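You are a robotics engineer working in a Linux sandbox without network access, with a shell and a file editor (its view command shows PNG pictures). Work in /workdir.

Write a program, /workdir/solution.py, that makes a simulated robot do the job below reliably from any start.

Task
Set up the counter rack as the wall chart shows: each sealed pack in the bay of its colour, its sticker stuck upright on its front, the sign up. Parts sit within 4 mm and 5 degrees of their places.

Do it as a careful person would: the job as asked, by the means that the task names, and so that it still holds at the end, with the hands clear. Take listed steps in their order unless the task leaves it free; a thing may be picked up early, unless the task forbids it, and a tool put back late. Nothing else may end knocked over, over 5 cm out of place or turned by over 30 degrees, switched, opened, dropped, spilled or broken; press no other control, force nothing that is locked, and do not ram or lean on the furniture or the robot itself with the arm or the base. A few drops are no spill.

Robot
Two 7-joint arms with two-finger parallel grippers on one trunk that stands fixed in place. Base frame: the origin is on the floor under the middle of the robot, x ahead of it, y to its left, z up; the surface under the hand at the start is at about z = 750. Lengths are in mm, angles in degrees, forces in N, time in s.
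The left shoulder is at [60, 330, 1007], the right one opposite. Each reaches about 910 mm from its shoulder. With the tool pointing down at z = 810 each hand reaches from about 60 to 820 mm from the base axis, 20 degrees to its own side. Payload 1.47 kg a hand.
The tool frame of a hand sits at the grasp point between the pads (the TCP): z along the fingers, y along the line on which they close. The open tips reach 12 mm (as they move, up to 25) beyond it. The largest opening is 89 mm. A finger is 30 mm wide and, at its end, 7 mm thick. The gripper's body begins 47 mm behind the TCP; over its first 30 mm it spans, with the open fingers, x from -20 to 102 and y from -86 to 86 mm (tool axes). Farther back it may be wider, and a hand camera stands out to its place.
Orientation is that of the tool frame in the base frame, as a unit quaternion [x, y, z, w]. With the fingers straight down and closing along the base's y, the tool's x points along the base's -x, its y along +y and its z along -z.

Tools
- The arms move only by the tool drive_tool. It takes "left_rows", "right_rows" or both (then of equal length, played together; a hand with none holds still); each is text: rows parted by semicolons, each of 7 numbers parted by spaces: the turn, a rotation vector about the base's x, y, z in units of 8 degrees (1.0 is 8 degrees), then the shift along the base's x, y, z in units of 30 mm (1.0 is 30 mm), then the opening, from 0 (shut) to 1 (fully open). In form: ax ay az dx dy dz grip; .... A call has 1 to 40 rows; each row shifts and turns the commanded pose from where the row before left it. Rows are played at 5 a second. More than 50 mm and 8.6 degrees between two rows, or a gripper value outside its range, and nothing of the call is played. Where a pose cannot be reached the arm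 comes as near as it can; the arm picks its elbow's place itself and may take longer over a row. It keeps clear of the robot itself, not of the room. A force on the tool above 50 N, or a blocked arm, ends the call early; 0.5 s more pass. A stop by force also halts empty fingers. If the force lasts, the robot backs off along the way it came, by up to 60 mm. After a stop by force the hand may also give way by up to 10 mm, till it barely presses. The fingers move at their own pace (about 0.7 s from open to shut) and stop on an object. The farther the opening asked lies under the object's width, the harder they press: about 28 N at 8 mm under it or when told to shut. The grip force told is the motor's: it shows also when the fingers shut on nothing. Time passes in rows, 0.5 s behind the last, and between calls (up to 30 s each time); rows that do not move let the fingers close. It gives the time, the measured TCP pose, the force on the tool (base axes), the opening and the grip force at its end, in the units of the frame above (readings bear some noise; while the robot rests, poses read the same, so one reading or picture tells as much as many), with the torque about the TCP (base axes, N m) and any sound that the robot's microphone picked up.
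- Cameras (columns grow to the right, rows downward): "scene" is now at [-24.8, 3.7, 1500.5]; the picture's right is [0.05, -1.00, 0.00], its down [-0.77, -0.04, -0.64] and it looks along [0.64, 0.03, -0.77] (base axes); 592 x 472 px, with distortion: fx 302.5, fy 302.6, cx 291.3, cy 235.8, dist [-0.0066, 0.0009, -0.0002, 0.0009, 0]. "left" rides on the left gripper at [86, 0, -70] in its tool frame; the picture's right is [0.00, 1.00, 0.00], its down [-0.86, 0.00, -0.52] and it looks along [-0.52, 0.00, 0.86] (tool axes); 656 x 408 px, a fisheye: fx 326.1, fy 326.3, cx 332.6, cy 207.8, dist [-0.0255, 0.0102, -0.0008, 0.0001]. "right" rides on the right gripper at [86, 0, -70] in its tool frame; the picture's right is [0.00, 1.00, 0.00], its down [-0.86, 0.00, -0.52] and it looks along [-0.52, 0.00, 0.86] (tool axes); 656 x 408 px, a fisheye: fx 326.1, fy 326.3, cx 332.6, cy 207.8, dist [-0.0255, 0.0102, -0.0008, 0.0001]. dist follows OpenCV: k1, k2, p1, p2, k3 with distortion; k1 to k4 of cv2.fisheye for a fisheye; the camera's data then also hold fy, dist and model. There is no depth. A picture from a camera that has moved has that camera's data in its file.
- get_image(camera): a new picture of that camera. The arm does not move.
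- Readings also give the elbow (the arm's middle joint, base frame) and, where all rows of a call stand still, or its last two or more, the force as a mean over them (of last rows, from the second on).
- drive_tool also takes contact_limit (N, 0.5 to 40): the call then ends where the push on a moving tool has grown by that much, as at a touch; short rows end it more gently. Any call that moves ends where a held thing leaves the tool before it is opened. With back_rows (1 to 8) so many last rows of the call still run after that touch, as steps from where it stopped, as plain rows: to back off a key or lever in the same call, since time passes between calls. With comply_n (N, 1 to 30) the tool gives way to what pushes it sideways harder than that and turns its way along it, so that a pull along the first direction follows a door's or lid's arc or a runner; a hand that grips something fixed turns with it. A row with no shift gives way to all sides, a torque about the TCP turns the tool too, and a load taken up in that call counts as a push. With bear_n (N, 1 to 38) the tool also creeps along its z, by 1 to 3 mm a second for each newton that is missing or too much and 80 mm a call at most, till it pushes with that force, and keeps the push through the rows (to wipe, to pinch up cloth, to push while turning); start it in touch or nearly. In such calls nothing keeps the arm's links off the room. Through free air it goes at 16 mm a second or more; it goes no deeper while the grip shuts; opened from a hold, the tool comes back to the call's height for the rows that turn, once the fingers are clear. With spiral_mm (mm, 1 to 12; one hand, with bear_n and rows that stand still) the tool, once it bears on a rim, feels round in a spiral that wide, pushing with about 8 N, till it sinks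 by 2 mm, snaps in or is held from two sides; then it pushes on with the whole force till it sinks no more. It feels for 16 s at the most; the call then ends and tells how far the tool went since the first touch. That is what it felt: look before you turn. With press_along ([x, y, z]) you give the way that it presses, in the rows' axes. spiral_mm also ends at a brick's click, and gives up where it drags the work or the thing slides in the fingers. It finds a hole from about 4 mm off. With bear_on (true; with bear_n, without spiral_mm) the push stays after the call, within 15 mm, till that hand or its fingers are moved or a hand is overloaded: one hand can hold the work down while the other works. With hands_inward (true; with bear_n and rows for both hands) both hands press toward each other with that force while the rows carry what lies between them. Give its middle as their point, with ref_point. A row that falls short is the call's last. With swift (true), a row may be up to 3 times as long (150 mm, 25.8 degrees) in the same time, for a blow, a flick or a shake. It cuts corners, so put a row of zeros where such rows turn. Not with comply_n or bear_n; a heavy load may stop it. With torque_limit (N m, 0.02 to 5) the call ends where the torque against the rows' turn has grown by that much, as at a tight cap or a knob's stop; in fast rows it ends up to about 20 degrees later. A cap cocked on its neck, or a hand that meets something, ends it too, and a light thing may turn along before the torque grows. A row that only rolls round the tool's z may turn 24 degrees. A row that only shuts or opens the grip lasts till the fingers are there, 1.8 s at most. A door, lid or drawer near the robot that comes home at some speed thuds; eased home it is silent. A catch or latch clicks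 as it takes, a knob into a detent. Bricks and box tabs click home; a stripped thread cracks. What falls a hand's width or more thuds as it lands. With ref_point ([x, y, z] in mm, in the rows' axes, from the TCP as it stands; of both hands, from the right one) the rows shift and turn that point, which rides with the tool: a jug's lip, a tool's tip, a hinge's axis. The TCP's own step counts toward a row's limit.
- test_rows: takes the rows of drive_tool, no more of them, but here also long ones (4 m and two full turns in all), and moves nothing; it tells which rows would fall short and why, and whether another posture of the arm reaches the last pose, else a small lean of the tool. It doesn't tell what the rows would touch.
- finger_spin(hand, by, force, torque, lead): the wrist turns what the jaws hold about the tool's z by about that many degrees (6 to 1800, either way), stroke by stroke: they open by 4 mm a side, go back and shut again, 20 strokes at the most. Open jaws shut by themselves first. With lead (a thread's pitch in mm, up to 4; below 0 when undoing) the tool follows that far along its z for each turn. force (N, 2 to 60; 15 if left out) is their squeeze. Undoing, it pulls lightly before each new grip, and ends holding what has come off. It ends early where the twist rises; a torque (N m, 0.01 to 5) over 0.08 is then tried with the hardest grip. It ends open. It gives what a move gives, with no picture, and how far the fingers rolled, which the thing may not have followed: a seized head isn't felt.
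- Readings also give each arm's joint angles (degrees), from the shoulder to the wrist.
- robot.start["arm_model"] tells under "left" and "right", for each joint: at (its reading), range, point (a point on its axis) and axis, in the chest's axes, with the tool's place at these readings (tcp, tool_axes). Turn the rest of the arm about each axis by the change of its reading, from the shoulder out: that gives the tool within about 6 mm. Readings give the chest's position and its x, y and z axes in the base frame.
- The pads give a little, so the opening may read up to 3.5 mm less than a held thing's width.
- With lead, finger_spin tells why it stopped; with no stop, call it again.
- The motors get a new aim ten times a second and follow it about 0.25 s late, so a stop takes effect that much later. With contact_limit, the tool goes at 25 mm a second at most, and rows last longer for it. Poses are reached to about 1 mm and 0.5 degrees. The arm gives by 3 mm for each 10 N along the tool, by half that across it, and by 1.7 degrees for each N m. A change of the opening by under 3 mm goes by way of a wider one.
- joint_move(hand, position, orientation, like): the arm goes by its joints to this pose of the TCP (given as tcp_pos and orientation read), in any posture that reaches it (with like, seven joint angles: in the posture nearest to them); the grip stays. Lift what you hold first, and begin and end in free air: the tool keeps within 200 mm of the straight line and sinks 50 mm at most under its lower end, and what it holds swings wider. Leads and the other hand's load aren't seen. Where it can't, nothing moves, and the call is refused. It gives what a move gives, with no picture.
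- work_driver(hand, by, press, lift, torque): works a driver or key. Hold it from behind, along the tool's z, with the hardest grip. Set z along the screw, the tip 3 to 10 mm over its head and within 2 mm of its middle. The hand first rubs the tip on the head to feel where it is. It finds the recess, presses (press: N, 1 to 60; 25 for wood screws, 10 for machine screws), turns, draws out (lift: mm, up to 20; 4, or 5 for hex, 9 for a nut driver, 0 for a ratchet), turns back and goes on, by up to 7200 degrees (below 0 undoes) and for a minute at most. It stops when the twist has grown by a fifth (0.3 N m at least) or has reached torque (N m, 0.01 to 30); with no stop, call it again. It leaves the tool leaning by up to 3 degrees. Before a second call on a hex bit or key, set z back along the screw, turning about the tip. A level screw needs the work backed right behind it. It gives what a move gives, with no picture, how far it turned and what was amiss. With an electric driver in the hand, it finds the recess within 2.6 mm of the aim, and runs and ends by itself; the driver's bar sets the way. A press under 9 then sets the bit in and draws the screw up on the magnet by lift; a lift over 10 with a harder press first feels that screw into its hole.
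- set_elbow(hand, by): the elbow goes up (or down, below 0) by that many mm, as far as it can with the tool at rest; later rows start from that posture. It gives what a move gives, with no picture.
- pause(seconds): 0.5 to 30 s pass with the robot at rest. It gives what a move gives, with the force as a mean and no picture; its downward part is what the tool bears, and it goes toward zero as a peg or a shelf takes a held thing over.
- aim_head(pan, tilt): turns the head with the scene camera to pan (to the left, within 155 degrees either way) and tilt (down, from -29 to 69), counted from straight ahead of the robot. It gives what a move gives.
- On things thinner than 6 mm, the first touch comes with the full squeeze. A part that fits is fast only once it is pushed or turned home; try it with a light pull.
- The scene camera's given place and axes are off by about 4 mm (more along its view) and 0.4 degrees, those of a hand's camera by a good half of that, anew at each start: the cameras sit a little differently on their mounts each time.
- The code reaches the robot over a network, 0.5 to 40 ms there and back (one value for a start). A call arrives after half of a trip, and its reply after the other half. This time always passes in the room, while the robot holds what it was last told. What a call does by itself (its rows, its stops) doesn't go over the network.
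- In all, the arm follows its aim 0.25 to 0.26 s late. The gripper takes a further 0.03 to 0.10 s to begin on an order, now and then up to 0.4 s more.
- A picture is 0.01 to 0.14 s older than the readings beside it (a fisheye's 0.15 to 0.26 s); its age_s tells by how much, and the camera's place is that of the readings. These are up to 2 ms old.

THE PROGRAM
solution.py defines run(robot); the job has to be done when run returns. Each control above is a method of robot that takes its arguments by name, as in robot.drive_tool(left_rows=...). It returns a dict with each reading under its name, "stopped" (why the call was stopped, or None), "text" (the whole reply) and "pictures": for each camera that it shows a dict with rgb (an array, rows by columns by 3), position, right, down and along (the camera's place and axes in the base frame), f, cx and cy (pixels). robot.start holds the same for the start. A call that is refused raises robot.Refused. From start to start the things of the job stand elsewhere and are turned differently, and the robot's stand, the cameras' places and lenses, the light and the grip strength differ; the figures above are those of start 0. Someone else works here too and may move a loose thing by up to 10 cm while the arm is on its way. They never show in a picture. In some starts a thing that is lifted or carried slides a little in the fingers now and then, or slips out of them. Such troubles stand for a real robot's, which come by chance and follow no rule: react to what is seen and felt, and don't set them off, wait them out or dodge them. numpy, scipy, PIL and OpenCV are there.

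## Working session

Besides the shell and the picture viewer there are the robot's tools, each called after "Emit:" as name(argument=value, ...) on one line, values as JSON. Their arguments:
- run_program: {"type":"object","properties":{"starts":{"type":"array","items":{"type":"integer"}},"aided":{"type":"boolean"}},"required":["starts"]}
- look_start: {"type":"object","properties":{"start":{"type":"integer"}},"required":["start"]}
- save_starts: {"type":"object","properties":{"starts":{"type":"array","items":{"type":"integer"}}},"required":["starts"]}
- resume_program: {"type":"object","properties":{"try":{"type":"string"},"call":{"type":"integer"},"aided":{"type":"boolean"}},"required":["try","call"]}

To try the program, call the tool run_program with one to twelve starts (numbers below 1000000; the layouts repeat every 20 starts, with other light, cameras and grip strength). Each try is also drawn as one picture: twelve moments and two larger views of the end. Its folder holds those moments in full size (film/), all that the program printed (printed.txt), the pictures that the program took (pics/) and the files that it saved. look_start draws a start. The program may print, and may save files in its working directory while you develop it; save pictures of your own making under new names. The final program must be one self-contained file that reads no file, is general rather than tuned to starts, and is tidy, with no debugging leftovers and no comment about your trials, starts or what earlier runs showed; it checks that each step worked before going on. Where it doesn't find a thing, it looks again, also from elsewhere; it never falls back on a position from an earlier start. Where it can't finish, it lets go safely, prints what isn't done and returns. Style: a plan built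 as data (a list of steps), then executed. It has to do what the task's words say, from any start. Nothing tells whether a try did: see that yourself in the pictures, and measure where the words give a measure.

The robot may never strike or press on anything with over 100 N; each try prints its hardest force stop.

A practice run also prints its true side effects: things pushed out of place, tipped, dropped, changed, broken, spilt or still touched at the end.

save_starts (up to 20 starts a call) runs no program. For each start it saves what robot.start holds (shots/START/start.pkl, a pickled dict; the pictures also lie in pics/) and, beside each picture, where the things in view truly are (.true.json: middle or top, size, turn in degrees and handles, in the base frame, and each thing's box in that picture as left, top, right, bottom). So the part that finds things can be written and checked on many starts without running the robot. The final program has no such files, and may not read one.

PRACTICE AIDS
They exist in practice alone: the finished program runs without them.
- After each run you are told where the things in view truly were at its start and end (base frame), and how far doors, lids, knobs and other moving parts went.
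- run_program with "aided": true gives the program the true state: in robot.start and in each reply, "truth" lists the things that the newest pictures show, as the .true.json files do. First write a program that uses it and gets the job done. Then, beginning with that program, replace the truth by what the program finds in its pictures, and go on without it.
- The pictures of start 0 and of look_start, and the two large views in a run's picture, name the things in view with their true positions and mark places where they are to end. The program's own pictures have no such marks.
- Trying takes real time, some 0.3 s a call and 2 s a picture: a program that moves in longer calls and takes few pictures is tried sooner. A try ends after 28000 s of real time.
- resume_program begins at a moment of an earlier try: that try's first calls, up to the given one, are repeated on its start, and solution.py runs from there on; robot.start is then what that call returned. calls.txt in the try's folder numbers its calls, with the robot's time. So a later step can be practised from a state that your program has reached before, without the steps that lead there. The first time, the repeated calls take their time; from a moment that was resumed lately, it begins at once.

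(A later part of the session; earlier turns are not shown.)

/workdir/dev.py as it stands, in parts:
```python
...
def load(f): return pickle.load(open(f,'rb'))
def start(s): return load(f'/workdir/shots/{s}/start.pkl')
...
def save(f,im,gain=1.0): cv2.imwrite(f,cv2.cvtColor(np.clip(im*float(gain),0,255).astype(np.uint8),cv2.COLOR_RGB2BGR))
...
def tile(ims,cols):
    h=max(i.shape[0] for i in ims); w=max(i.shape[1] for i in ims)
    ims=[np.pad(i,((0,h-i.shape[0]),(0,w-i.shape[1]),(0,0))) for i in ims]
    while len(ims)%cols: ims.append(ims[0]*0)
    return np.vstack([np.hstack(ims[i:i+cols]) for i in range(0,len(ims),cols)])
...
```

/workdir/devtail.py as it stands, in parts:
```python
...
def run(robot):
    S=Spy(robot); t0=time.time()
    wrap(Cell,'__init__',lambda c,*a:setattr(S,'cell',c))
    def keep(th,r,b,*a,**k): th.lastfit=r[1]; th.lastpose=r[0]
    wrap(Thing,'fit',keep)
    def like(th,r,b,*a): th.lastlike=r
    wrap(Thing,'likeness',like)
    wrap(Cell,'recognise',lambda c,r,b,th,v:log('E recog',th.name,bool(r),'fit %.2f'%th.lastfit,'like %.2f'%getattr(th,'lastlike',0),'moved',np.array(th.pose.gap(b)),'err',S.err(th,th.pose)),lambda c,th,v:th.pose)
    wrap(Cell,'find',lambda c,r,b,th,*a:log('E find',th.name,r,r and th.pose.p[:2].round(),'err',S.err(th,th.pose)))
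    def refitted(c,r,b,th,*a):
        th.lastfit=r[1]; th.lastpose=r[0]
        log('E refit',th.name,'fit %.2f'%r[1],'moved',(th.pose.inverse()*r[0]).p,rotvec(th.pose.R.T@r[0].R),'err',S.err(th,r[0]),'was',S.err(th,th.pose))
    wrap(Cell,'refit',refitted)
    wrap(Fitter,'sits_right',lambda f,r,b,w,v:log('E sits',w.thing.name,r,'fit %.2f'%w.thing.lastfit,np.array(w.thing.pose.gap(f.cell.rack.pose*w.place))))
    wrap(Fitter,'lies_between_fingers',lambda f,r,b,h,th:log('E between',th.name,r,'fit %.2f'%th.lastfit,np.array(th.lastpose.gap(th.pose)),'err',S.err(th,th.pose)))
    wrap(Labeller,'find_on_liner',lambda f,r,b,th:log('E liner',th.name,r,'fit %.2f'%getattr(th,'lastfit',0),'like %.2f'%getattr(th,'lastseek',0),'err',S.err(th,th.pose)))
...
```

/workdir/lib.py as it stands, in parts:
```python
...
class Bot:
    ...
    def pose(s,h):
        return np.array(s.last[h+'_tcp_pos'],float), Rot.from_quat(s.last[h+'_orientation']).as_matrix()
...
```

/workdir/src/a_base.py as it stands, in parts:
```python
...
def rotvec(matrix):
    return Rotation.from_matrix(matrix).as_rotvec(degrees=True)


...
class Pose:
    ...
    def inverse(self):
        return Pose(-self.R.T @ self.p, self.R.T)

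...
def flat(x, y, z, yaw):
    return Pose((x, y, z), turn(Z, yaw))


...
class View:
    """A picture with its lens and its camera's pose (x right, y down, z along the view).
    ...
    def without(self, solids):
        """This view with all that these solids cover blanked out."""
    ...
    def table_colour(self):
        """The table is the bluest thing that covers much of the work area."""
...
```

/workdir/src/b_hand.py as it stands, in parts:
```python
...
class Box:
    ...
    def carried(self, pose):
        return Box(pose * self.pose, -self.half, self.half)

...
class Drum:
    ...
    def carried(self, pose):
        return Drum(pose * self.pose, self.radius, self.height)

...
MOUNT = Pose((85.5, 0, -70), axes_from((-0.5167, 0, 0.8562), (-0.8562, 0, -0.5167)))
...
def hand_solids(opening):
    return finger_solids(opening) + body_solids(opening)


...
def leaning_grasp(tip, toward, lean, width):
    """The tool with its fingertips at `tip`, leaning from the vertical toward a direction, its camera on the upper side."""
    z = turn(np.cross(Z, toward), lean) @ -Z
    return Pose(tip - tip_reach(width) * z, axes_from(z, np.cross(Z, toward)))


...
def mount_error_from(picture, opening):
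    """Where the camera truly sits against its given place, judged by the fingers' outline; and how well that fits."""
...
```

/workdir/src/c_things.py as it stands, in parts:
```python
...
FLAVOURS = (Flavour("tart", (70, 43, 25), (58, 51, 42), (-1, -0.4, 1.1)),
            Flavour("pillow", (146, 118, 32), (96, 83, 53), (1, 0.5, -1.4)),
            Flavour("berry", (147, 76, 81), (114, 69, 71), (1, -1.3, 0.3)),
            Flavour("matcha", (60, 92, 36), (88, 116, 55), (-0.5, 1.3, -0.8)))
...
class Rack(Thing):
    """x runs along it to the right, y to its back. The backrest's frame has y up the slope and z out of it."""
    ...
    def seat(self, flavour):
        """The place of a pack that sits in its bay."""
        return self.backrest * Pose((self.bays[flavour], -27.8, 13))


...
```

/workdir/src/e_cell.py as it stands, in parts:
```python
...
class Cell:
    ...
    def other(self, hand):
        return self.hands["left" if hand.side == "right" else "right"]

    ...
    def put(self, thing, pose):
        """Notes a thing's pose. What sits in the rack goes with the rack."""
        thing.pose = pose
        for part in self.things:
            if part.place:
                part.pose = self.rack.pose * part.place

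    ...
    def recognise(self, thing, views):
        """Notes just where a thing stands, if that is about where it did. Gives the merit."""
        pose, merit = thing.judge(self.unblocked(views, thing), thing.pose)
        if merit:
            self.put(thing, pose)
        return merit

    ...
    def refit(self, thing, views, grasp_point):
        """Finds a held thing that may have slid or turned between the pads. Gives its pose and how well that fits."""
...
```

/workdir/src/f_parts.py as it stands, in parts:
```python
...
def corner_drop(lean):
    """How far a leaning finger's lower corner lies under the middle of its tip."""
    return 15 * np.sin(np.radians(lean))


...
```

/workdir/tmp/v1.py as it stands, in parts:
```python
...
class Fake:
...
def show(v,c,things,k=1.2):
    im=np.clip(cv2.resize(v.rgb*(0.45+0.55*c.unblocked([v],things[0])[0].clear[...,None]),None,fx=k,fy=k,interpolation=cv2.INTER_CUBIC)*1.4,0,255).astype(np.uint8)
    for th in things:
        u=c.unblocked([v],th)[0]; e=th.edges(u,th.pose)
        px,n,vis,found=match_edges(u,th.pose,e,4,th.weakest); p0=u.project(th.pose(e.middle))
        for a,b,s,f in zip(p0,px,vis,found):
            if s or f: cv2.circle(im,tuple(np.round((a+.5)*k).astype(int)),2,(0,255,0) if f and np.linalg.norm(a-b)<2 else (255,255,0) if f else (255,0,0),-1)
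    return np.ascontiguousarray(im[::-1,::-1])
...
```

View /workdir/runs/043_start155/film.png

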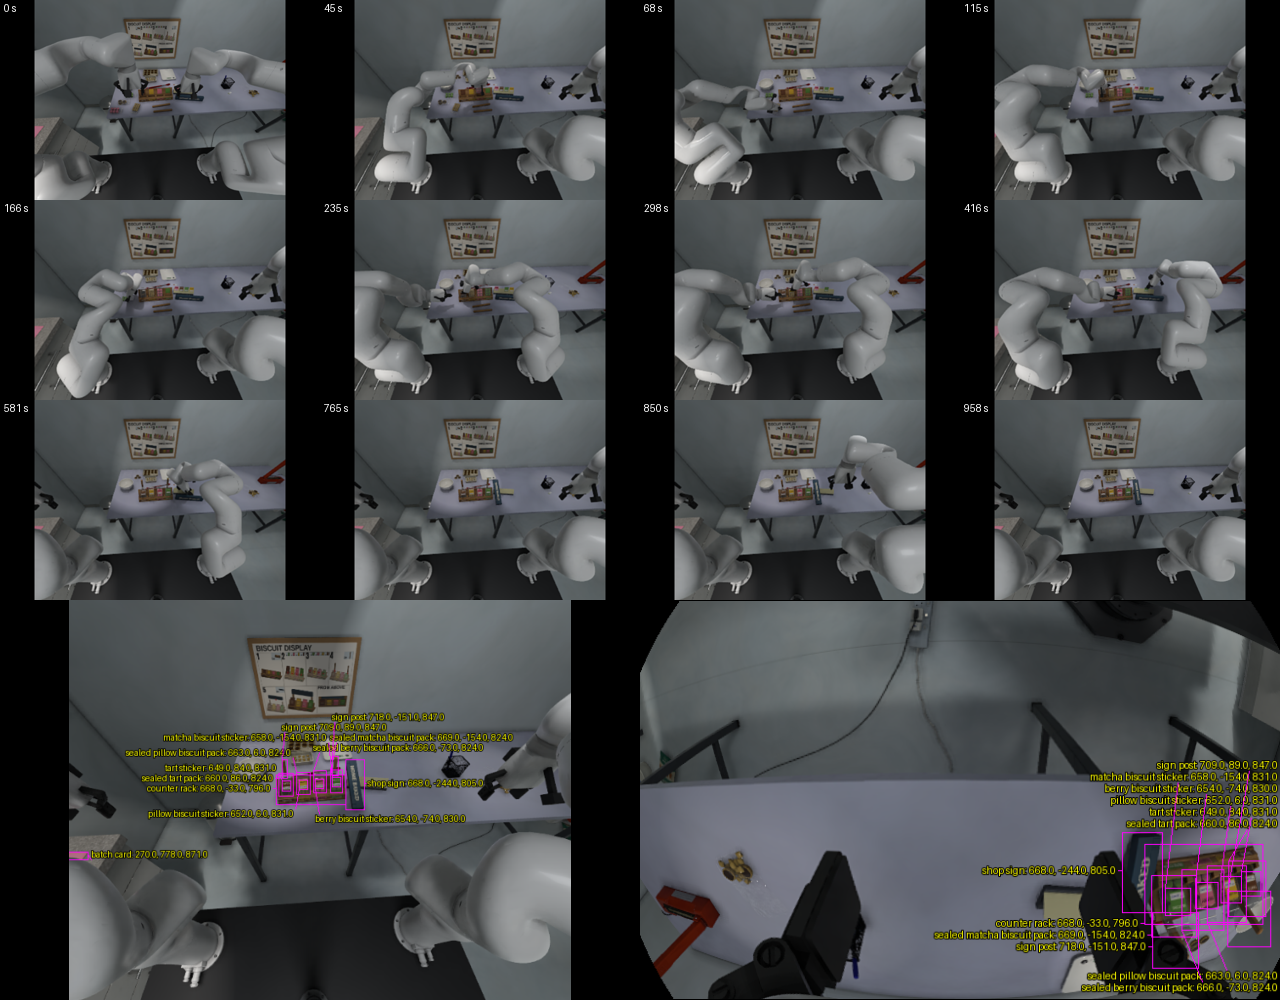

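```bash
cd /workdir && awk '/put up the sign/{f=1} f' runs/040_start135/log.txt | grep -v "recog\|pic" | cut -c1-190 | head -40; grep -h "E plan ('sign" runs/0{37,39,40}_*/log.txt | sort | uniq -c | sort -k7n | head -40; cat > tmp/m.py <<'EOF'
import cv2,numpy as np,glob
fs=sorted(glob.glob('/workdir/runs/043_start155/pics/*.png'))
calls=[int(l.split()[0]) for l in open('/workdir/runs/043_start155/calls.txt') if 'get_image' in l]
fs=fs[3:]; d=dict(zip(calls,fs)); print([(c,d[c][-13:]) for c in (326,331,339,345,350)])
a=[cv2.imread(d[c]) for c in (326,331,339,345)]
a=[np.clip(x*1.5,0,255).astype(np.uint8) for x in a]
cv2.imwrite('/workdir/tmp/o.png',np.vstack([np.hstack(a[:2]),np.hstack(a[2:])]))
EOF
python3 tmp/m.py
```

```text
E >> put up the sign
E plan ('sign', 'right', 'lean 45', 25)
  #324 drive l hover/park/go [ 557 -106 1058] F [-0.5, -0.3, -0.2] w 88.7  
  #325 joint l hover/park/go/swing [ 330  560 1080] F [0.1, -0.9, 0.0] w 88.7  [-54 -25  11 122   5  82 135]
  #327 drive r hover/go [ 610 -337  863] F [0.4, 0.0, -0.4] w 41.9  
E find sign False False err [1.7 0.9 0. ] y0.0 t0/0
  #331 drive r install/grasp [ 610 -337  851] F [-0.3, 0.6, -0.4] w 41.9  
  #332 drive r install/grasp/feel [ 611 -338  792] F [-0.2, -0.2, 0.3] w 41.9  
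E between sign True fit 0.96 [0. 0.] err [1.7 0.9 0. ] y0.0 t0/0
  #335 drive r install/grasp/grip [ 610 -338  792] F [-0.3, -1.0, 0.8] w 23.2  
  #336 drive r carry_out/install [ 617 -320  868] F [-0.4, -1.1, 0.5] w 0.2 STOP stopped in row 9 (right hand): the held thing left the tool 
E TROUBLE the right hand didn't arrive (stopped in row 9 (right hand): the held thing left the tool; the commanded pose is now the measured one)
E >> put up the sign: the right hand didn't arrive (stopped in row 9 (right hand): the held thing left the tool; the commanded pose is now the measured one)
  #338 drive r park/go [ 329 -562 1078] F [1.5, 1.0, -0.5] w 0.2  
  #339 joint r carry_out/survey/go/swing [ 510 -230 1057] F [0.6, 0.4, 0.0] w 0.2  [  64   -6  -49  106   -4   78 -164]
  #340 drive r survey/go [ 509 -231 1049] F [0.4, 0.3, 0.2] w 88.7  
  #343 drive r survey/park/go [ 509 -231 1057] F [0.6, -0.8, 0.7] w 88.7  
  #344 joint r survey/park/go/swing [ 330 -560 1080] F [-0.3, 0.6, -1.2] w 88.7  [-55 -24  11 122   5  82 135]
  #345 joint l carry_out/survey/go/swing [ 510  100 1057] F [-0.3, 0.3, 0.0] w 88.7  [  26    5    1   96    0   79 -153]
  #346 drive l survey/go [ 509  101 1051] F [-0.2, -1.1, 0.0] w 88.7  
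  #349 drive l carry_out/survey/go [ 510  100 1057] F [0.2, 0.7, 0.7] w 88.7  
  #350 joint l carry_out/survey/go/swing [ 510  390 1057] F [-0.1, 0.4, 0.1] w 88.7  [-67  -9  55 108   8  78 166]
  #351 drive l survey/go [ 510  389 1050] F [0.6, 0.6, -0.1] w 88.7  
  #355 drive l park/go [ 330  563 1076] F [0.0, -1.6, -0.1] w 88.7  
E find sign True [ 605. -352.] err [0.7 0.8 0. ] y0.3 t0/0
E plan ('sign', 'right', 'lean 45', 25)
  #357 drive r hover/go [ 609 -337  861] F [0.3, 0.0, 0.2] w 41.5  
E find sign False False err [0.9 0.4 0. ] y0.1 t0/0
  #361 drive r install/grasp [ 608 -335  852] F [-0.9, -0.3, 0.3] w 41.5  
  #362 drive r install/grasp/feel [ 609 -332  791] F [1.1, 0.5, -0.4] w 41.5  
E between sign True fit 0.96 [0.1 0.1] err [0.9 0.4 0. ] y0.1 t0/0
  #365 drive r install/grasp/grip [ 608 -332  791] F [-0.1, -0.2, 0.6] w 23.0  
  #366 drive r carry_out/install [ 714  -48 1002] F [0.2, -0.5, -1.5] w 23.0  
  #368 drive l watcher/go [ 557    9 1046] F [0.0, 1.1, 0.4] w 88.7  
E refit sign fit 0.93 moved [-3.3 -0.8 -0.1] [ 0.1 -0.1  0.2] err [-0.8 -0.2 -0.3] y0.1 t0/0 was [ 2.6  0.6 -0.2] y-0.2 t0/0
  #374 drive r install/insert/feel [714 -52 981] F [0.0, -0.7, -0.9] w 23.0  
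E refit sign fit 0.88 moved [-0.1  0.1  0.4] [0.1 0.  0. ] err [-0.2 -0.4  0.3] y0.1 t0/0 was [-0.1 -0.5 -0.1] y0.1 t0/0
  #379 drive r install/insert/feel [714 -52 955] F [0.0, 0.2, 3.0] w 23.0  
  #380 drive r install/let_go/grip [714 -52 955] F [-0.3, 0.0, -0.9] w 44.8  
  #381 drive r let_go/back_off [717 -92 992] F [-1.1, 0.2, 0.7] w 44.8  
     10 E plan ('sign', 'right', 'lean 45', 29)
     21 E plan ('sign', 'right', 'lean 45', 25)
[(326, '370_right.png'), (331, '375_right.png'), (339, '383_right.png'), (345, '/390_left.png'), (350, '/395_left.png')]
```

View /workdir/tmp/o.png

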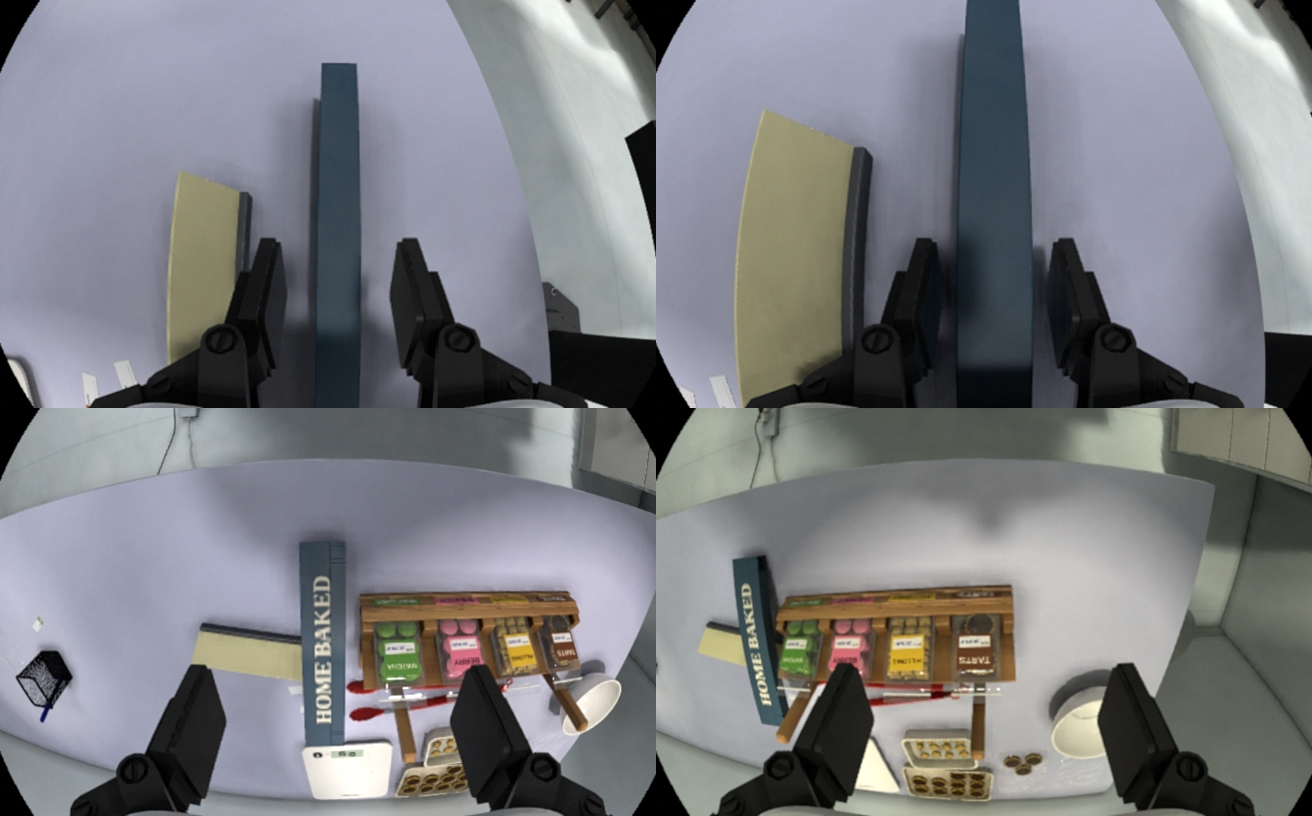

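```bash
cd /workdir && cp solution.py tmp/solution_043.py && cat > solution.py <<'EOF'
def run(robot):
    s=robot.start
    print(s['text'][:900])
    r=robot.get_image(camera='scene')
    for t in r['truth']:
        if 'sign' in t['name']: print(t)
EOF
```

```text
(no output)
```

Emit:
resume_program(try="043_start155", call=333, aided=true)

```text
start 155: the program ran to its end; ended at 596 s after 1 calls; force stops 0; side effects: none; picture: runs/044_start155/film.png
truly, at the start (base frame, mm): counter rack middle [668.0, -33.0, 796.0], turned -88.0 degrees; sealed tart pack middle [604.0, 270.0, 763.0], turned -178.0 degrees; tart sticker middle [706.0, -297.0, 805.0], turned -99.0 degrees; sealed pillow biscuit pack middle [521.0, 153.0, 763.0], turned 73.0 degrees; pillow biscuit sticker middle [691.0, -396.0, 805.0], turned -99.0 degrees; sealed berry biscuit pack middle [513.0, 323.0, 763.0], turned 176.0 degrees; berry biscuit sticker middle [714.0, -248.0, 805.0], turned -99.0 degrees; sealed matcha biscuit pack middle [692.0, 216.0, 763.0], turned -180.0 degrees; matcha biscuit sticker middle [699.0, -346.0, 805.0], turned -99.0 degrees; sign post middle [486.0, -88.0, 757.0], turned -122.0 degrees; sign post middle [547.0, -80.0, 757.0], turned -120.0 degrees; shop sign middle [608.0, -356.0, 776.0], turned -99.0 degrees; sticker stand middle [702.0, -322.0, 780.0], turned -99.0 degrees
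truly, at the end (base frame, mm): counter rack middle [668.0, -33.0, 796.0], turned -88.0 degrees; sealed tart pack middle [660.0, 86.0, 824.0], turned -88.0 degrees; tart sticker middle [649.0, 84.0, 831.0], turned -88.0 degrees; sealed pillow biscuit pack middle [663.0, 6.0, 824.0], turned -88.0 degrees; pillow biscuit sticker middle [652.0, 6.0, 831.0], turned -87.0 degrees; sealed berry biscuit pack middle [666.0, -73.0, 824.0], turned -88.0 degrees; berry biscuit sticker middle [654.0, -74.0, 830.0], turned -88.0 degrees; sealed matcha biscuit pack middle [669.0, -154.0, 824.0], turned -88.0 degrees; matcha biscuit sticker middle [658.0, -154.0, 831.0], turned -88.0 degrees; sign post middle [709.0, 89.0, 847.0], turned -88.0 degrees; sign post middle [718.0, -151.0, 847.0], turned 92.0 degrees; shop sign middle [668.0, -244.0, 805.0], turned 0.0 degrees; tongs middle [800.0, -75.0, 765.0], turned -84.0 degrees; sticker stand middle [702.0, -322.0, 780.0], turned -99.0 degrees; batch card middle [270.0, 778.0, 871.0], turned -4.0 degrees; pillow biscuit middle [912.0, -30.0, 759.0], turned 25.0 degrees
clock: 595.7
left_tcp_pos: [330.8, 558.8, 1079.6]
left_orientation: [0.003, 1.0, 0.0, 0.001]
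left_wrist_force: [1.9, -1.2, -0.3]
left_torque: [0.07, 0.15, -0.01]
left_grip_width: 88.4
left_grip_force: 0.0
left_joint angles: [-55.2, -24.8, 11.7, 121.9, 5.0, 82.4, 134.5]
left_elbow: [26.3, 260.2, 1293.2]
right_tcp_pos: [676.5, -153.7, 996.0]
right_orientation: [0.903, 0.198, 0.373, -0.081]
right_wrist_force: [0.7, -1.8, -1.4]
right_torque: [0.14, -0.05, 0.07]
right_grip_width: 0.0
right_grip_force: 22.5
right_joint angles: [-23.0, 13.5, 39.7, 120.5, 0.6, 4.8, -12.9]
right_elbow: [173.7, -340.3, 1282.1]
right joints allow a turn about the tool's z of: [220.0, -210.0]
chest position: [0.4, -0.0, 1006.8]
chest axes: [[1.0, 0.0, -0.0004], [0.0, 1.0, 0.0001], [0.0004, -0.0001, 1.0]]
head pan, tilt: [-3.9, 49.1]
stopped in row 29 (right hand): the held thing left the tool; the commanded pose is 
{'name': 'sign post', 'centre': [709.0, 89.0, 847.0], 'size': [14.0, 14.0, 170.0], 'yaw': -88.0, 'tilt': 180, 'foot_top_z': [762.0, 932.0]}
{'name': 'sign post', 'centre': [718.0, -151.0, 847.0], 'size': [14.0, 14.0, 170.0], 'yaw': 92.0, 'tilt': 180, 'foot_top_z': [762.0, 932.0]}
{'name': 'shop sign', 'centre': [668.0, -244.0, 805.0], 'size': [263.0, 23.0, 52.0], 'yaw': 0.0, 'tilt': 87, 'foot_top_z': [750.0, 860.0]}
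```

```bash
cd /workdir && cp tmp/solution_043.py solution.py && cat > tmp/pics.py <<'EOF'
import cv2,numpy as np,glob,sys
def pics(run):
    fs=sorted(glob.glob(f'/workdir/runs/{run}/pics/*.png'))[3:]
    calls=[int(l.split()[0]) for l in open(f'/workdir/runs/{run}/calls.txt') if 'get_image' in l]
    return dict(zip(calls,fs))
if __name__=='__main__':
    d=pics(sys.argv[1]); cols=int(sys.argv[2]); sc=float(sys.argv[3]); a=[]
    for c in map(int,sys.argv[4:]):
        x=cv2.resize(np.clip(cv2.imread(d[c])*1.5,0,255).astype(np.uint8),None,fx=sc,fy=sc,interpolation=cv2.INTER_AREA)
        cv2.putText(x,'%d %s'%(c,d[c][-9:-4]),(5,18),0,.6,(0,255,255),2); a.append(x)
    a+=[a[0]*0]*(-len(a)%cols)
    cv2.imwrite('/workdir/tmp/o.png',np.vstack([np.hstack(a[i:i+cols]) for i in range(0,len(a),cols)]))
EOF
awk '$1>=275 && $1<=440 {printf "%s:%s%s ",$1,substr($4,1,1),($4=="get_image"?"("int($2)")":"")}' runs/043_start154/calls.txt; echo; grep -h "E plan ('" runs/0{37,39,40}_*/log.txt | sed "s/.*('\([a-z]* \)\?\([a-z]*\)', '\([a-z]*\)'.*, \([0-9]*\))/\2 \3 \4/" | sort | uniq -c | sort -k2,2 -k3,3 -k4n | awk '{printf "%s %s %s x%s; ",$2,$3,$4,$1}'
```

```text
275:d 276:j 277:d 278:p 279:g(524) 280:t 281:d 282:d 283:p 284:g(529) 285:d 286:d 287:d 288:j 289:j 290:p 291:g(542) 292:t 293:d 294:j 295:p 296:g(552) 297:t 298:d 299:p 300:g(555) 301:j 302:j 303:d 304:p 305:g(571) 306:t 307:d 308:d 309:p 310:g(577) 311:d 312:d 313:d 314:j 315:d 316:t 317:p 318:g(597) 319:p 320:g(598) 321:d 322:p 323:g(605) 324:p 325:g(606) 326:d 327:d 328:p 329:g(612) 330:p 331:g(613) 332:d 333:p 334:g(619) 335:p 336:g(620) 337:d 338:d 339:p 340:g(627) 341:p 342:g(628) 343:d 344:p 345:g(635) 346:p 347:g(636) 348:d 349:d 350:p 351:g(642) 352:p 353:g(643) 354:d 355:p 356:g(650) 357:p 358:g(651) 359:d 360:d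 361:p 362:g(656) 363:p 364:g(657) 365:d 366:p 367:g(664) 368:p 369:g(665) 370:d 371:d 372:p 373:g(671) 374:p 375:g(672) 376:d 377:p 378:g(678) 379:p 380:g(680) 381:d 382:d 383:d 384:j 385:d 386:d 387:d 388:d 389:d 390:d 391:j 392:t 393:d 394:p 395:g(717) 396:t 397:d 398:j 399:p 400:g(727) 401:j 402:p 403:g(730) 404:j 405:j 406:d 407:p 408:g(746) 409:t 410:d 411:d 412:p 413:g(752) 414:d 415:d 416:d 417:j 418:d 419:t 420:p 421:g(772) 422:p 423:g(773) 424:d 425:p 426:g(779) 427:p 428:g(780) 429:d 430:d 431:d 432:p 433:g(789) 434:p 435:g(790) 436:t 437:d 438:t 439:d 440:p 
pack left 17 x6; pack left 21 x4; pack left 25 x2; pack left 29 x8; pack left 33 x6; pack left 37 x71; pack left 38 x3; pack left 41 x27; pack left 45 x3; pack right 17 x1; pack right 29 x1; post left 25 x21; post left 29 x3; post left 30 x2; post left 37 x4; post left 38 x6; post right 25 x23; post right 29 x7; sign right 25 x21; sign right 29 x10; 
```

```bash
cd /workdir && python3 tmp/pics.py 043_start154 4 0.75 305 310 318 320 323 325 329 331 334 336 421 423
```

```text
(no output)
```

View /workdir/tmp/o.png

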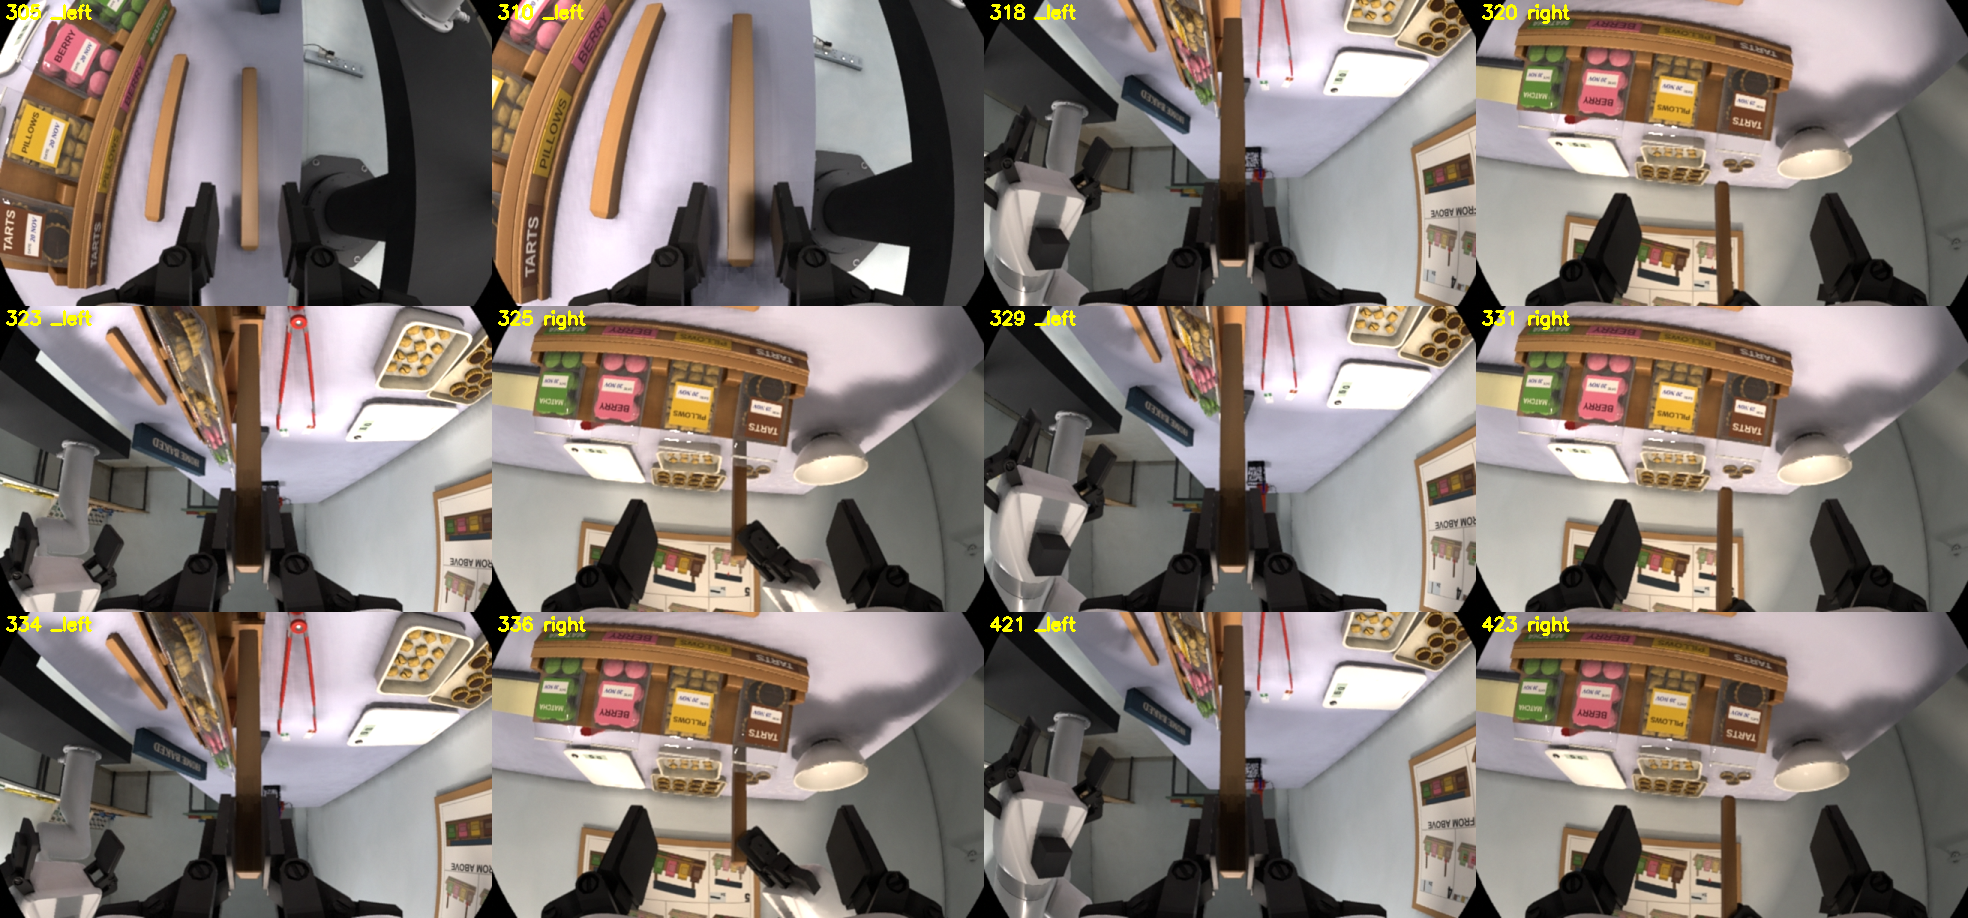

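```bash
cd /workdir && cat > solution.py <<'EOF'
def run(robot):
    s=robot.start
    print([l for l in s['text'].split('\n') if l.startswith(('left_tcp','left_ori','left_wrist','left_grip_w','stopped','left_torque'))])
    for c in ('right','left'):
      r=robot.get_image(camera=c)
      for t in r['truth']:
        if 'post' in t['name'] or 'rack' in t['name']: print(t)
EOF
sed -n 321,338p runs/043_start154/calls.txt | tr '\n' ';'
```

```text
321 604.0 s drive_tool;322 605.0 s pause;323 605.0 s get_image;324 606.0 s pause;325 606.0 s get_image;326 608.0 s drive_tool;327 611.3 s drive_tool;328 612.3 s pause;329 612.3 s get_image;330 613.3 s pause;331 613.3 s get_image;332 618.9 s drive_tool;333 619.9 s pause;334 619.9 s get_image;335 620.9 s pause;336 620.9 s get_image;337 623.0 s drive_tool;338 626.4 s drive_tool;
```

Emit:
resume_program(try="043_start154", call=326, aided=true)

```text
start 154: the program ran to its end; ended at 608 s after 2 calls; force stops 0; side effects: show post0 is still touched; picture: runs/045_start154/film.png
truly, at the start (base frame, mm): counter rack middle [527.0, -38.0, 796.0], turned -93.0 degrees; sealed tart pack middle [457.0, 295.0, 763.0], turned -179.0 degrees; tart sticker middle [561.0, -314.0, 805.0], turned -100.0 degrees; sealed pillow biscuit pack middle [386.0, 138.0, 763.0], turned -175.0 degrees; pillow biscuit sticker middle [543.0, -413.0, 805.0], turned -100.0 degrees; sealed berry biscuit pack middle [358.0, 306.0, 763.0], turned 19.0 degrees; berry biscuit sticker middle [570.0, -265.0, 805.0], turned -100.0 degrees; sealed matcha biscuit pack middle [544.0, 258.0, 763.0], turned -179.0 degrees; matcha biscuit sticker middle [552.0, -364.0, 805.0], turned -100.0 degrees; sign post middle [343.0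, -26.0, 757.0], turned -128.0 degrees; sign post middle [428.0, -34.0, 757.0], turned -125.0 degrees; shop sign middle [378.0, -326.0, 776.0], turned 107.0 degrees; sticker stand middle [557.0, -339.0, 780.0], turned -100.0 degrees; weighing bowl middle [670.0, 270.0, 784.0], turned -90.0 degrees; mix label middle [635.0, -280.0, 750.0], turned -78.0 degrees; backing paper middle [635.0, -280.0, 750.0], turned -78.0 degrees
truly, at the end (base frame, mm): counter rack middle [527.0, -39.0, 796.0], turned -93.0 degrees; sealed tart pack middle [530.0, 81.0, 824.0], turned -93.0 degrees; tart sticker middle [519.0, 82.0, 832.0], turned -93.0 degrees; sealed pillow biscuit pack middle [526.0, 1.0, 824.0], turned -93.0 degrees; pillow biscuit sticker middle [514.0, 2.0, 830.0], turned -93.0 degrees; sealed berry biscuit pack middle [521.0, -78.0, 824.0], turned -93.0 degrees; berry biscuit sticker middle [510.0, -78.0, 831.0], turned -93.0 degrees; sealed matcha biscuit pack middle [517.0, -158.0, 824.0], turned -93.0 degrees; matcha biscuit sticker middle [506.0, -158.0, 831.0], turned -93.0 degrees; sign post middle [578.0, 68.0, 877.0], turned -93.0 degrees; sign post middle [428.0, -34.0, 757.0], turned -125.0 degrees; shop sign middle [378.0, -326.0, 776.0], turned 107.0 degrees; tongs middle [650.0, -75.0, 765.0], turned -84.0 degrees; weighing bowl middle [670.0, 270.0, 784.0], turned -90.0 degrees; pillow biscuit middle [758.0, 45.0, 759.0], turned 30.0 degrees; pillow biscuit middle [758.0, 23.0, 759.0], turned -1.0 degrees
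['left_tcp_pos: [578.7, 88.7, 946.3]', 'left_orientation: [0.676, 0.641, -0.262, 0.252]', 'left_wrist_force: [-0.5, -0.1, -1.0]', 'left_torque: [0.0, -0.02, 0.02]', 'left_grip_width: 13.9', "stopped in row 6 (left hand): the force on the tool changed by as much as was asked; the commanded pose now lies on the row's line, as far along as the tool got"]
{'name': 'counter rack', 'centre': [527.0, -39.0, 796.0], 'size': [328.0, 118.0, 92.0], 'yaw': -93.0, 'tilt': 0, 'foot_top_z': [750.0, 842.0]}
{'name': 'sign post', 'centre': [578.0, 68.0, 877.0], 'size': [14.0, 14.0, 170.0], 'yaw': -93.0, 'tilt': 179, 'foot_top_z': [792.0, 962.0]}
{'name': 'sign post', 'centre': [428.0, -34.0, 757.0], 'size': [14.0, 14.0, 170.0], 'yaw': -125.0, 'tilt': 90, 'foot_top_z': [750.0, 764.0]}
{'name': 'counter rack', 'centre': [527.0, -39.0, 796.0], 'size': [328.0, 118.0, 92.0], 'yaw': -93.0, 'tilt': 0, 'foot_top_z': [750.0, 842.0]}
{'name': 'sign post', 'centre': [578.0, 68.0, 877.0], 'size': [14.0, 14.0, 170.0], 'yaw': -93.0, 'tilt': 179, 'foot_top_z': [792.0, 962.0]}
{'name': 'sign post', 'centre': [428.0, -34.0, 757.0], 'size': [14.0, 14.0, 170.0], 'yaw': -125.0, 'tilt': 90, 'foot_top_z': [750.0, 764.0]}
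```

```bash
cd /workdir && cp tmp/solution_043.py solution.py && cat tmp/v1.py | head -40; sed -n 20,60p dev.py; cat py
```

```text
exec(open('dev.py').read()); exec(open('src/z_run.py').read())
class Fake:
    Refused=KeyError
    def __init__(s,st): s.start=st
def cell_of(v):
    c=Cell(Fake(start(0))); c.rack.bays=dict(zip(FLAVOURS,Rack.bay_middles))
    for t,(name,po,pl) in zip(c.things+list(c.stickers.values()),v.st['things']): t.pose=po and Pose(*po); t.place=pl and Pose(*pl)
    return c
def show(v,c,things,k=1.2):
    im=np.clip(cv2.resize(v.rgb*(0.45+0.55*c.unblocked([v],things[0])[0].clear[...,None]),None,fx=k,fy=k,interpolation=cv2.INTER_CUBIC)*1.4,0,255).astype(np.uint8)
    for th in things:
        u=c.unblocked([v],th)[0]; e=th.edges(u,th.pose)
        px,n,vis,found=match_edges(u,th.pose,e,4,th.weakest); p0=u.project(th.pose(e.middle))
        for a,b,s,f in zip(p0,px,vis,found):
            if s or f: cv2.circle(im,tuple(np.round((a+.5)*k).astype(int)),2,(0,255,0) if f and np.linalg.norm(a-b)<2 else (255,255,0) if f else (255,0,0),-1)
    return np.ascontiguousarray(im[::-1,::-1])
if __name__=='__main__':
    ims=[]
    for n in sys.argv[2:]:
        v=rec(sys.argv[1],int(n)); c=cell_of(v)
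        t=v.T['counter rack'][0]; c.put(c.rack,tpose(t).shifted(-46*Z))
        ims.append(show(v,c,[c.rack]+[p for p in c.posts if p.pose and p.pose.p[2]>800]))
    save('tmp/o.png',tile(ims,2))
        cv2.putText(im,str(a),(int((a-a0)/res)-8,im.shape[0]-3),0,0.38,(255,255,0),1)
    for b in range(int(np.ceil(b0/step/2))*step*2,int(b1)+1,step*2):
        cv2.putText(im,str(b),(0,int((b1-b)/res)+4),0,0.38,(255,255,0),1)
    cv2.putText(im,label,(30,14),0,0.5,(255,255,255),1)
    return im
def tile(ims,cols):
    h=max(i.shape[0] for i in ims); w=max(i.shape[1] for i in ims)
    ims=[np.pad(i,((0,h-i.shape[0]),(0,w-i.shape[1]),(0,0))) for i in ims]
    while len(ims)%cols: ims.append(ims[0]*0)
    return np.vstack([np.hstack(ims[i:i+cols]) for i in range(0,len(ims),cols)])
def overlay(v,segs,k=2,gain=1.4,crop=None,flip=True,col=(0,255,255)):
    im=np.clip(cv2.resize(v.rgb,None,fx=k,fy=k,interpolation=cv2.INTER_CUBIC)*gain,0,255).astype(np.uint8); U=[]
    for a,b in segs:
        uv=(v.project(np.linspace(a,b,12))+.5)*k-.5; U.append(uv)
        cv2.polylines(im,[np.round(np.clip(uv,-5000,5000)*8).astype(np.int32)],False,col,1,cv2.LINE_AA,3)
    if crop and U:
        U=np.vstack(U); lo=np.maximum(U.min(0)-crop,0).astype(int); hi=(U.max(0)+crop).astype(int); im=im[lo[1]:hi[1],lo[0]:hi[0]]
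    return np.ascontiguousarray(im[::-1,::-1]) if flip else im
def segs_of(T,e): return [(T(m-h*.8),T(m+h*.8)) for m,h in zip(e.middle,e.half)]
def tri(obs):
    A=np.zeros((3,3)); B=np.zeros(3)
    for v,uv in obs:
        d=v.rays(uv); M=np.eye(3)-np.outer(d,d); A+=M; B+=M@v.pose.p
    P=np.linalg.solve(A,B)
    return P,np.array([np.linalg.norm(v.project(P)-uv) for v,uv in obs])
def truth(s):
    T={}
    for c in ['scene','left','right']:
        for t in json.load(open(f'/workdir/shots/{s}/pics/000_{c}.true.json'))['things']:
            if not any(u['centre']==t['centre'] for u in T.get(t['name'],[])): T.setdefault(t['name'],[]).append(t)
    return T
def tpose(t): return flat(*t['centre'],t['yaw'])
NAMES={'tart':'tart','pillow':'pillow biscuit','berry':'berry biscuit','matcha':'matcha biscuit'}
def survey(s):
    D=glob.glob(f'/workdir/runs/*_start{s}/start.pkl')[0][:-10]; st=load(D+'/start.pkl')
    M={h:mount_error_from(st['pictures'][h],st[h+'_grip_width'])[0] for h in ('left','right')}; M['scene']=Pose()
    out={}; T={}
    for tag,h in (('L1','left'),('L2','left'),('R1','right'),('S','scene')):
        p,t,rd=load(glob.glob(f'{D}/*_{tag}.pkl')[0]); out[tag]=(p,M[h],h,rd)
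        for x in t or []:
            if not any(np.linalg.norm(np.subtract(u['centre'],x['centre']))<5 for u in T.get(x['name'],[])): T.setdefault(x['name'],[]).append(x)
#!/bin/bash
cd /workdir; PYTHONPATH=/workdir:$PYTHONPATH exec python3 "$@"
```

```bash
cd /workdir && sed -i '2a def angle_between(a, b): return np.degrees(np.arccos(np.clip(unit(a) @ unit(b), -1, 1)))' dev.py && cat > tmp/clean.py <<'EOF'
# views from a clean (unlogged) run
__name__='x'; exec(open('tmp/v1.py').read()); from tmp.pics import pics
class Clean:
    def __init__(s,run):
        s.d=pics(run); s.cal={}
        for side in('left','right'):
            n=min(c for c,f in s.d.items() if side in f); p=s.pic(n); e,q=mount_error_from(p,89)
            s.cal[side]=e,View(p).without([x.carried(s.tool(n)) for x in hand_solids(89)[:8]]).table_colour()
    def pic(s,n):
        p=json.load(open(s.d[n][:-3]+'json')); p['rgb']=cv2.imread(s.d[n])[...,::-1].copy(); return p
    def tool(s,n): return View(s.pic(n)).pose*MOUNT.inverse()
    def view(s,n,width=89,other=None):
        v=View(s.pic(n),*s.cal['left' if 'left' in s.d[n] else 'right'])
        return v.without([x.carried(s.tool(n)) for x in hand_solids(width)[:8]]+([x.carried(s.tool(other[0])) for x in hand_solids(other[1])] if other else []))
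EOF
cat > tmp/p154.py <<'EOF'
exec(open('tmp/clean.py').read())
C=Clean('043_start154'); c=Cell(Fake(start(0))); c.rack.bays=dict(zip(FLAVOURS,Rack.bay_middles))
for f in FLAVOURS: c.packs[f].place=c.rack.seat(f)
c.put(c.rack,flat(527,-38.6,750,-93)); post=c.posts[0]; c.posts[1].pose=flat(428,-34,757,-125+90)
hold=leaning_grasp((50,0,corner_drop(45)-5),X,45,14).inverse(); ims=[]
print(C.cal['left'][0].p,C.cal['right'][0].p)
for l,r in((318,320),(323,325),(329,331),(334,336),(421,423),(426,428)):
    V=[C.view(l,14,(r,89)),C.view(r,89,(l,14))]; T=C.tool(l)
    if l==421: hold=leaning_grasp((50,0,corner_drop(45)-5),X,45,14).inverse()
    post.pose=T*hold; pose,fit=c.refit(post,V,T.p)
    print(l,'tcp',T.p,'post',post.pose.p,'->',pose.p,rotvec(post.pose.R.T@pose.R),'fit %.2f'%fit); post.pose=pose; hold=T.inverse()*pose
    m=c.recognise(c.rack,V); print('   rack',c.rack.pose.p,m)
    if l in(318,323): ims+=[show(v,c,[c.rack,post]) for v in V]
save('tmp/o.png',tile(ims,2))
EOF
OMP_NUM_THREADS=1 ./py tmp/p154.py
```

```text
[ 0.53 -0.11 -2.25] [-0.19  2.04  0.48]
318 tcp [ 580.78   93.47 1044.82] post [579.8   70.32 977.14] -> [579.64  69.02 977.56] [ 0.08 -2.1   0.15] fit 1.00
   rack [526.75 -38.8  750.  ] 0.5057020085909462
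323 tcp [578.55  89.84 959.66] post [577.56  68.01 891.5 ] -> [577.48  67.81 895.63] [ 0.06  0.07 -0.03] fit 1.00
   rack [526.73 -38.78 750.  ] 0.4597613697386734
329 tcp [ 576.98   89.78 1046.93] post [575.12  67.86 982.88] -> [575.04  68.1  979.6 ] [0.03 0.66 0.04] fit 0.88
   rack [526.71 -38.76 750.  ] 0.5333064732111188
334 tcp [579.22  90.05 959.35] post [577.8   67.72 892.22] -> [577.78  67.49 888.04] [ 0.05 -0.55 -0.04] fit 0.83
   rack [526.82 -38.8  750.  ] 0.4526624427514024
421 tcp [ 580.73  104.45 1045.67] post [579.58  80.84 978.15] -> [579.68  82.62 977.72] [ 0.03 -0.81  0.05] fit 0.89
   rack [526.3 -38.5 750. ] 0.5118363979792607
426 tcp [578.52 100.26 959.33] post [577.62  79.63 891.  ] -> [577.45  78.64 888.03] [ 0.05  0.83 -0.04] fit 0.84
   rack [526.34 -38.49 750.  ] 0.4559918855264631
```

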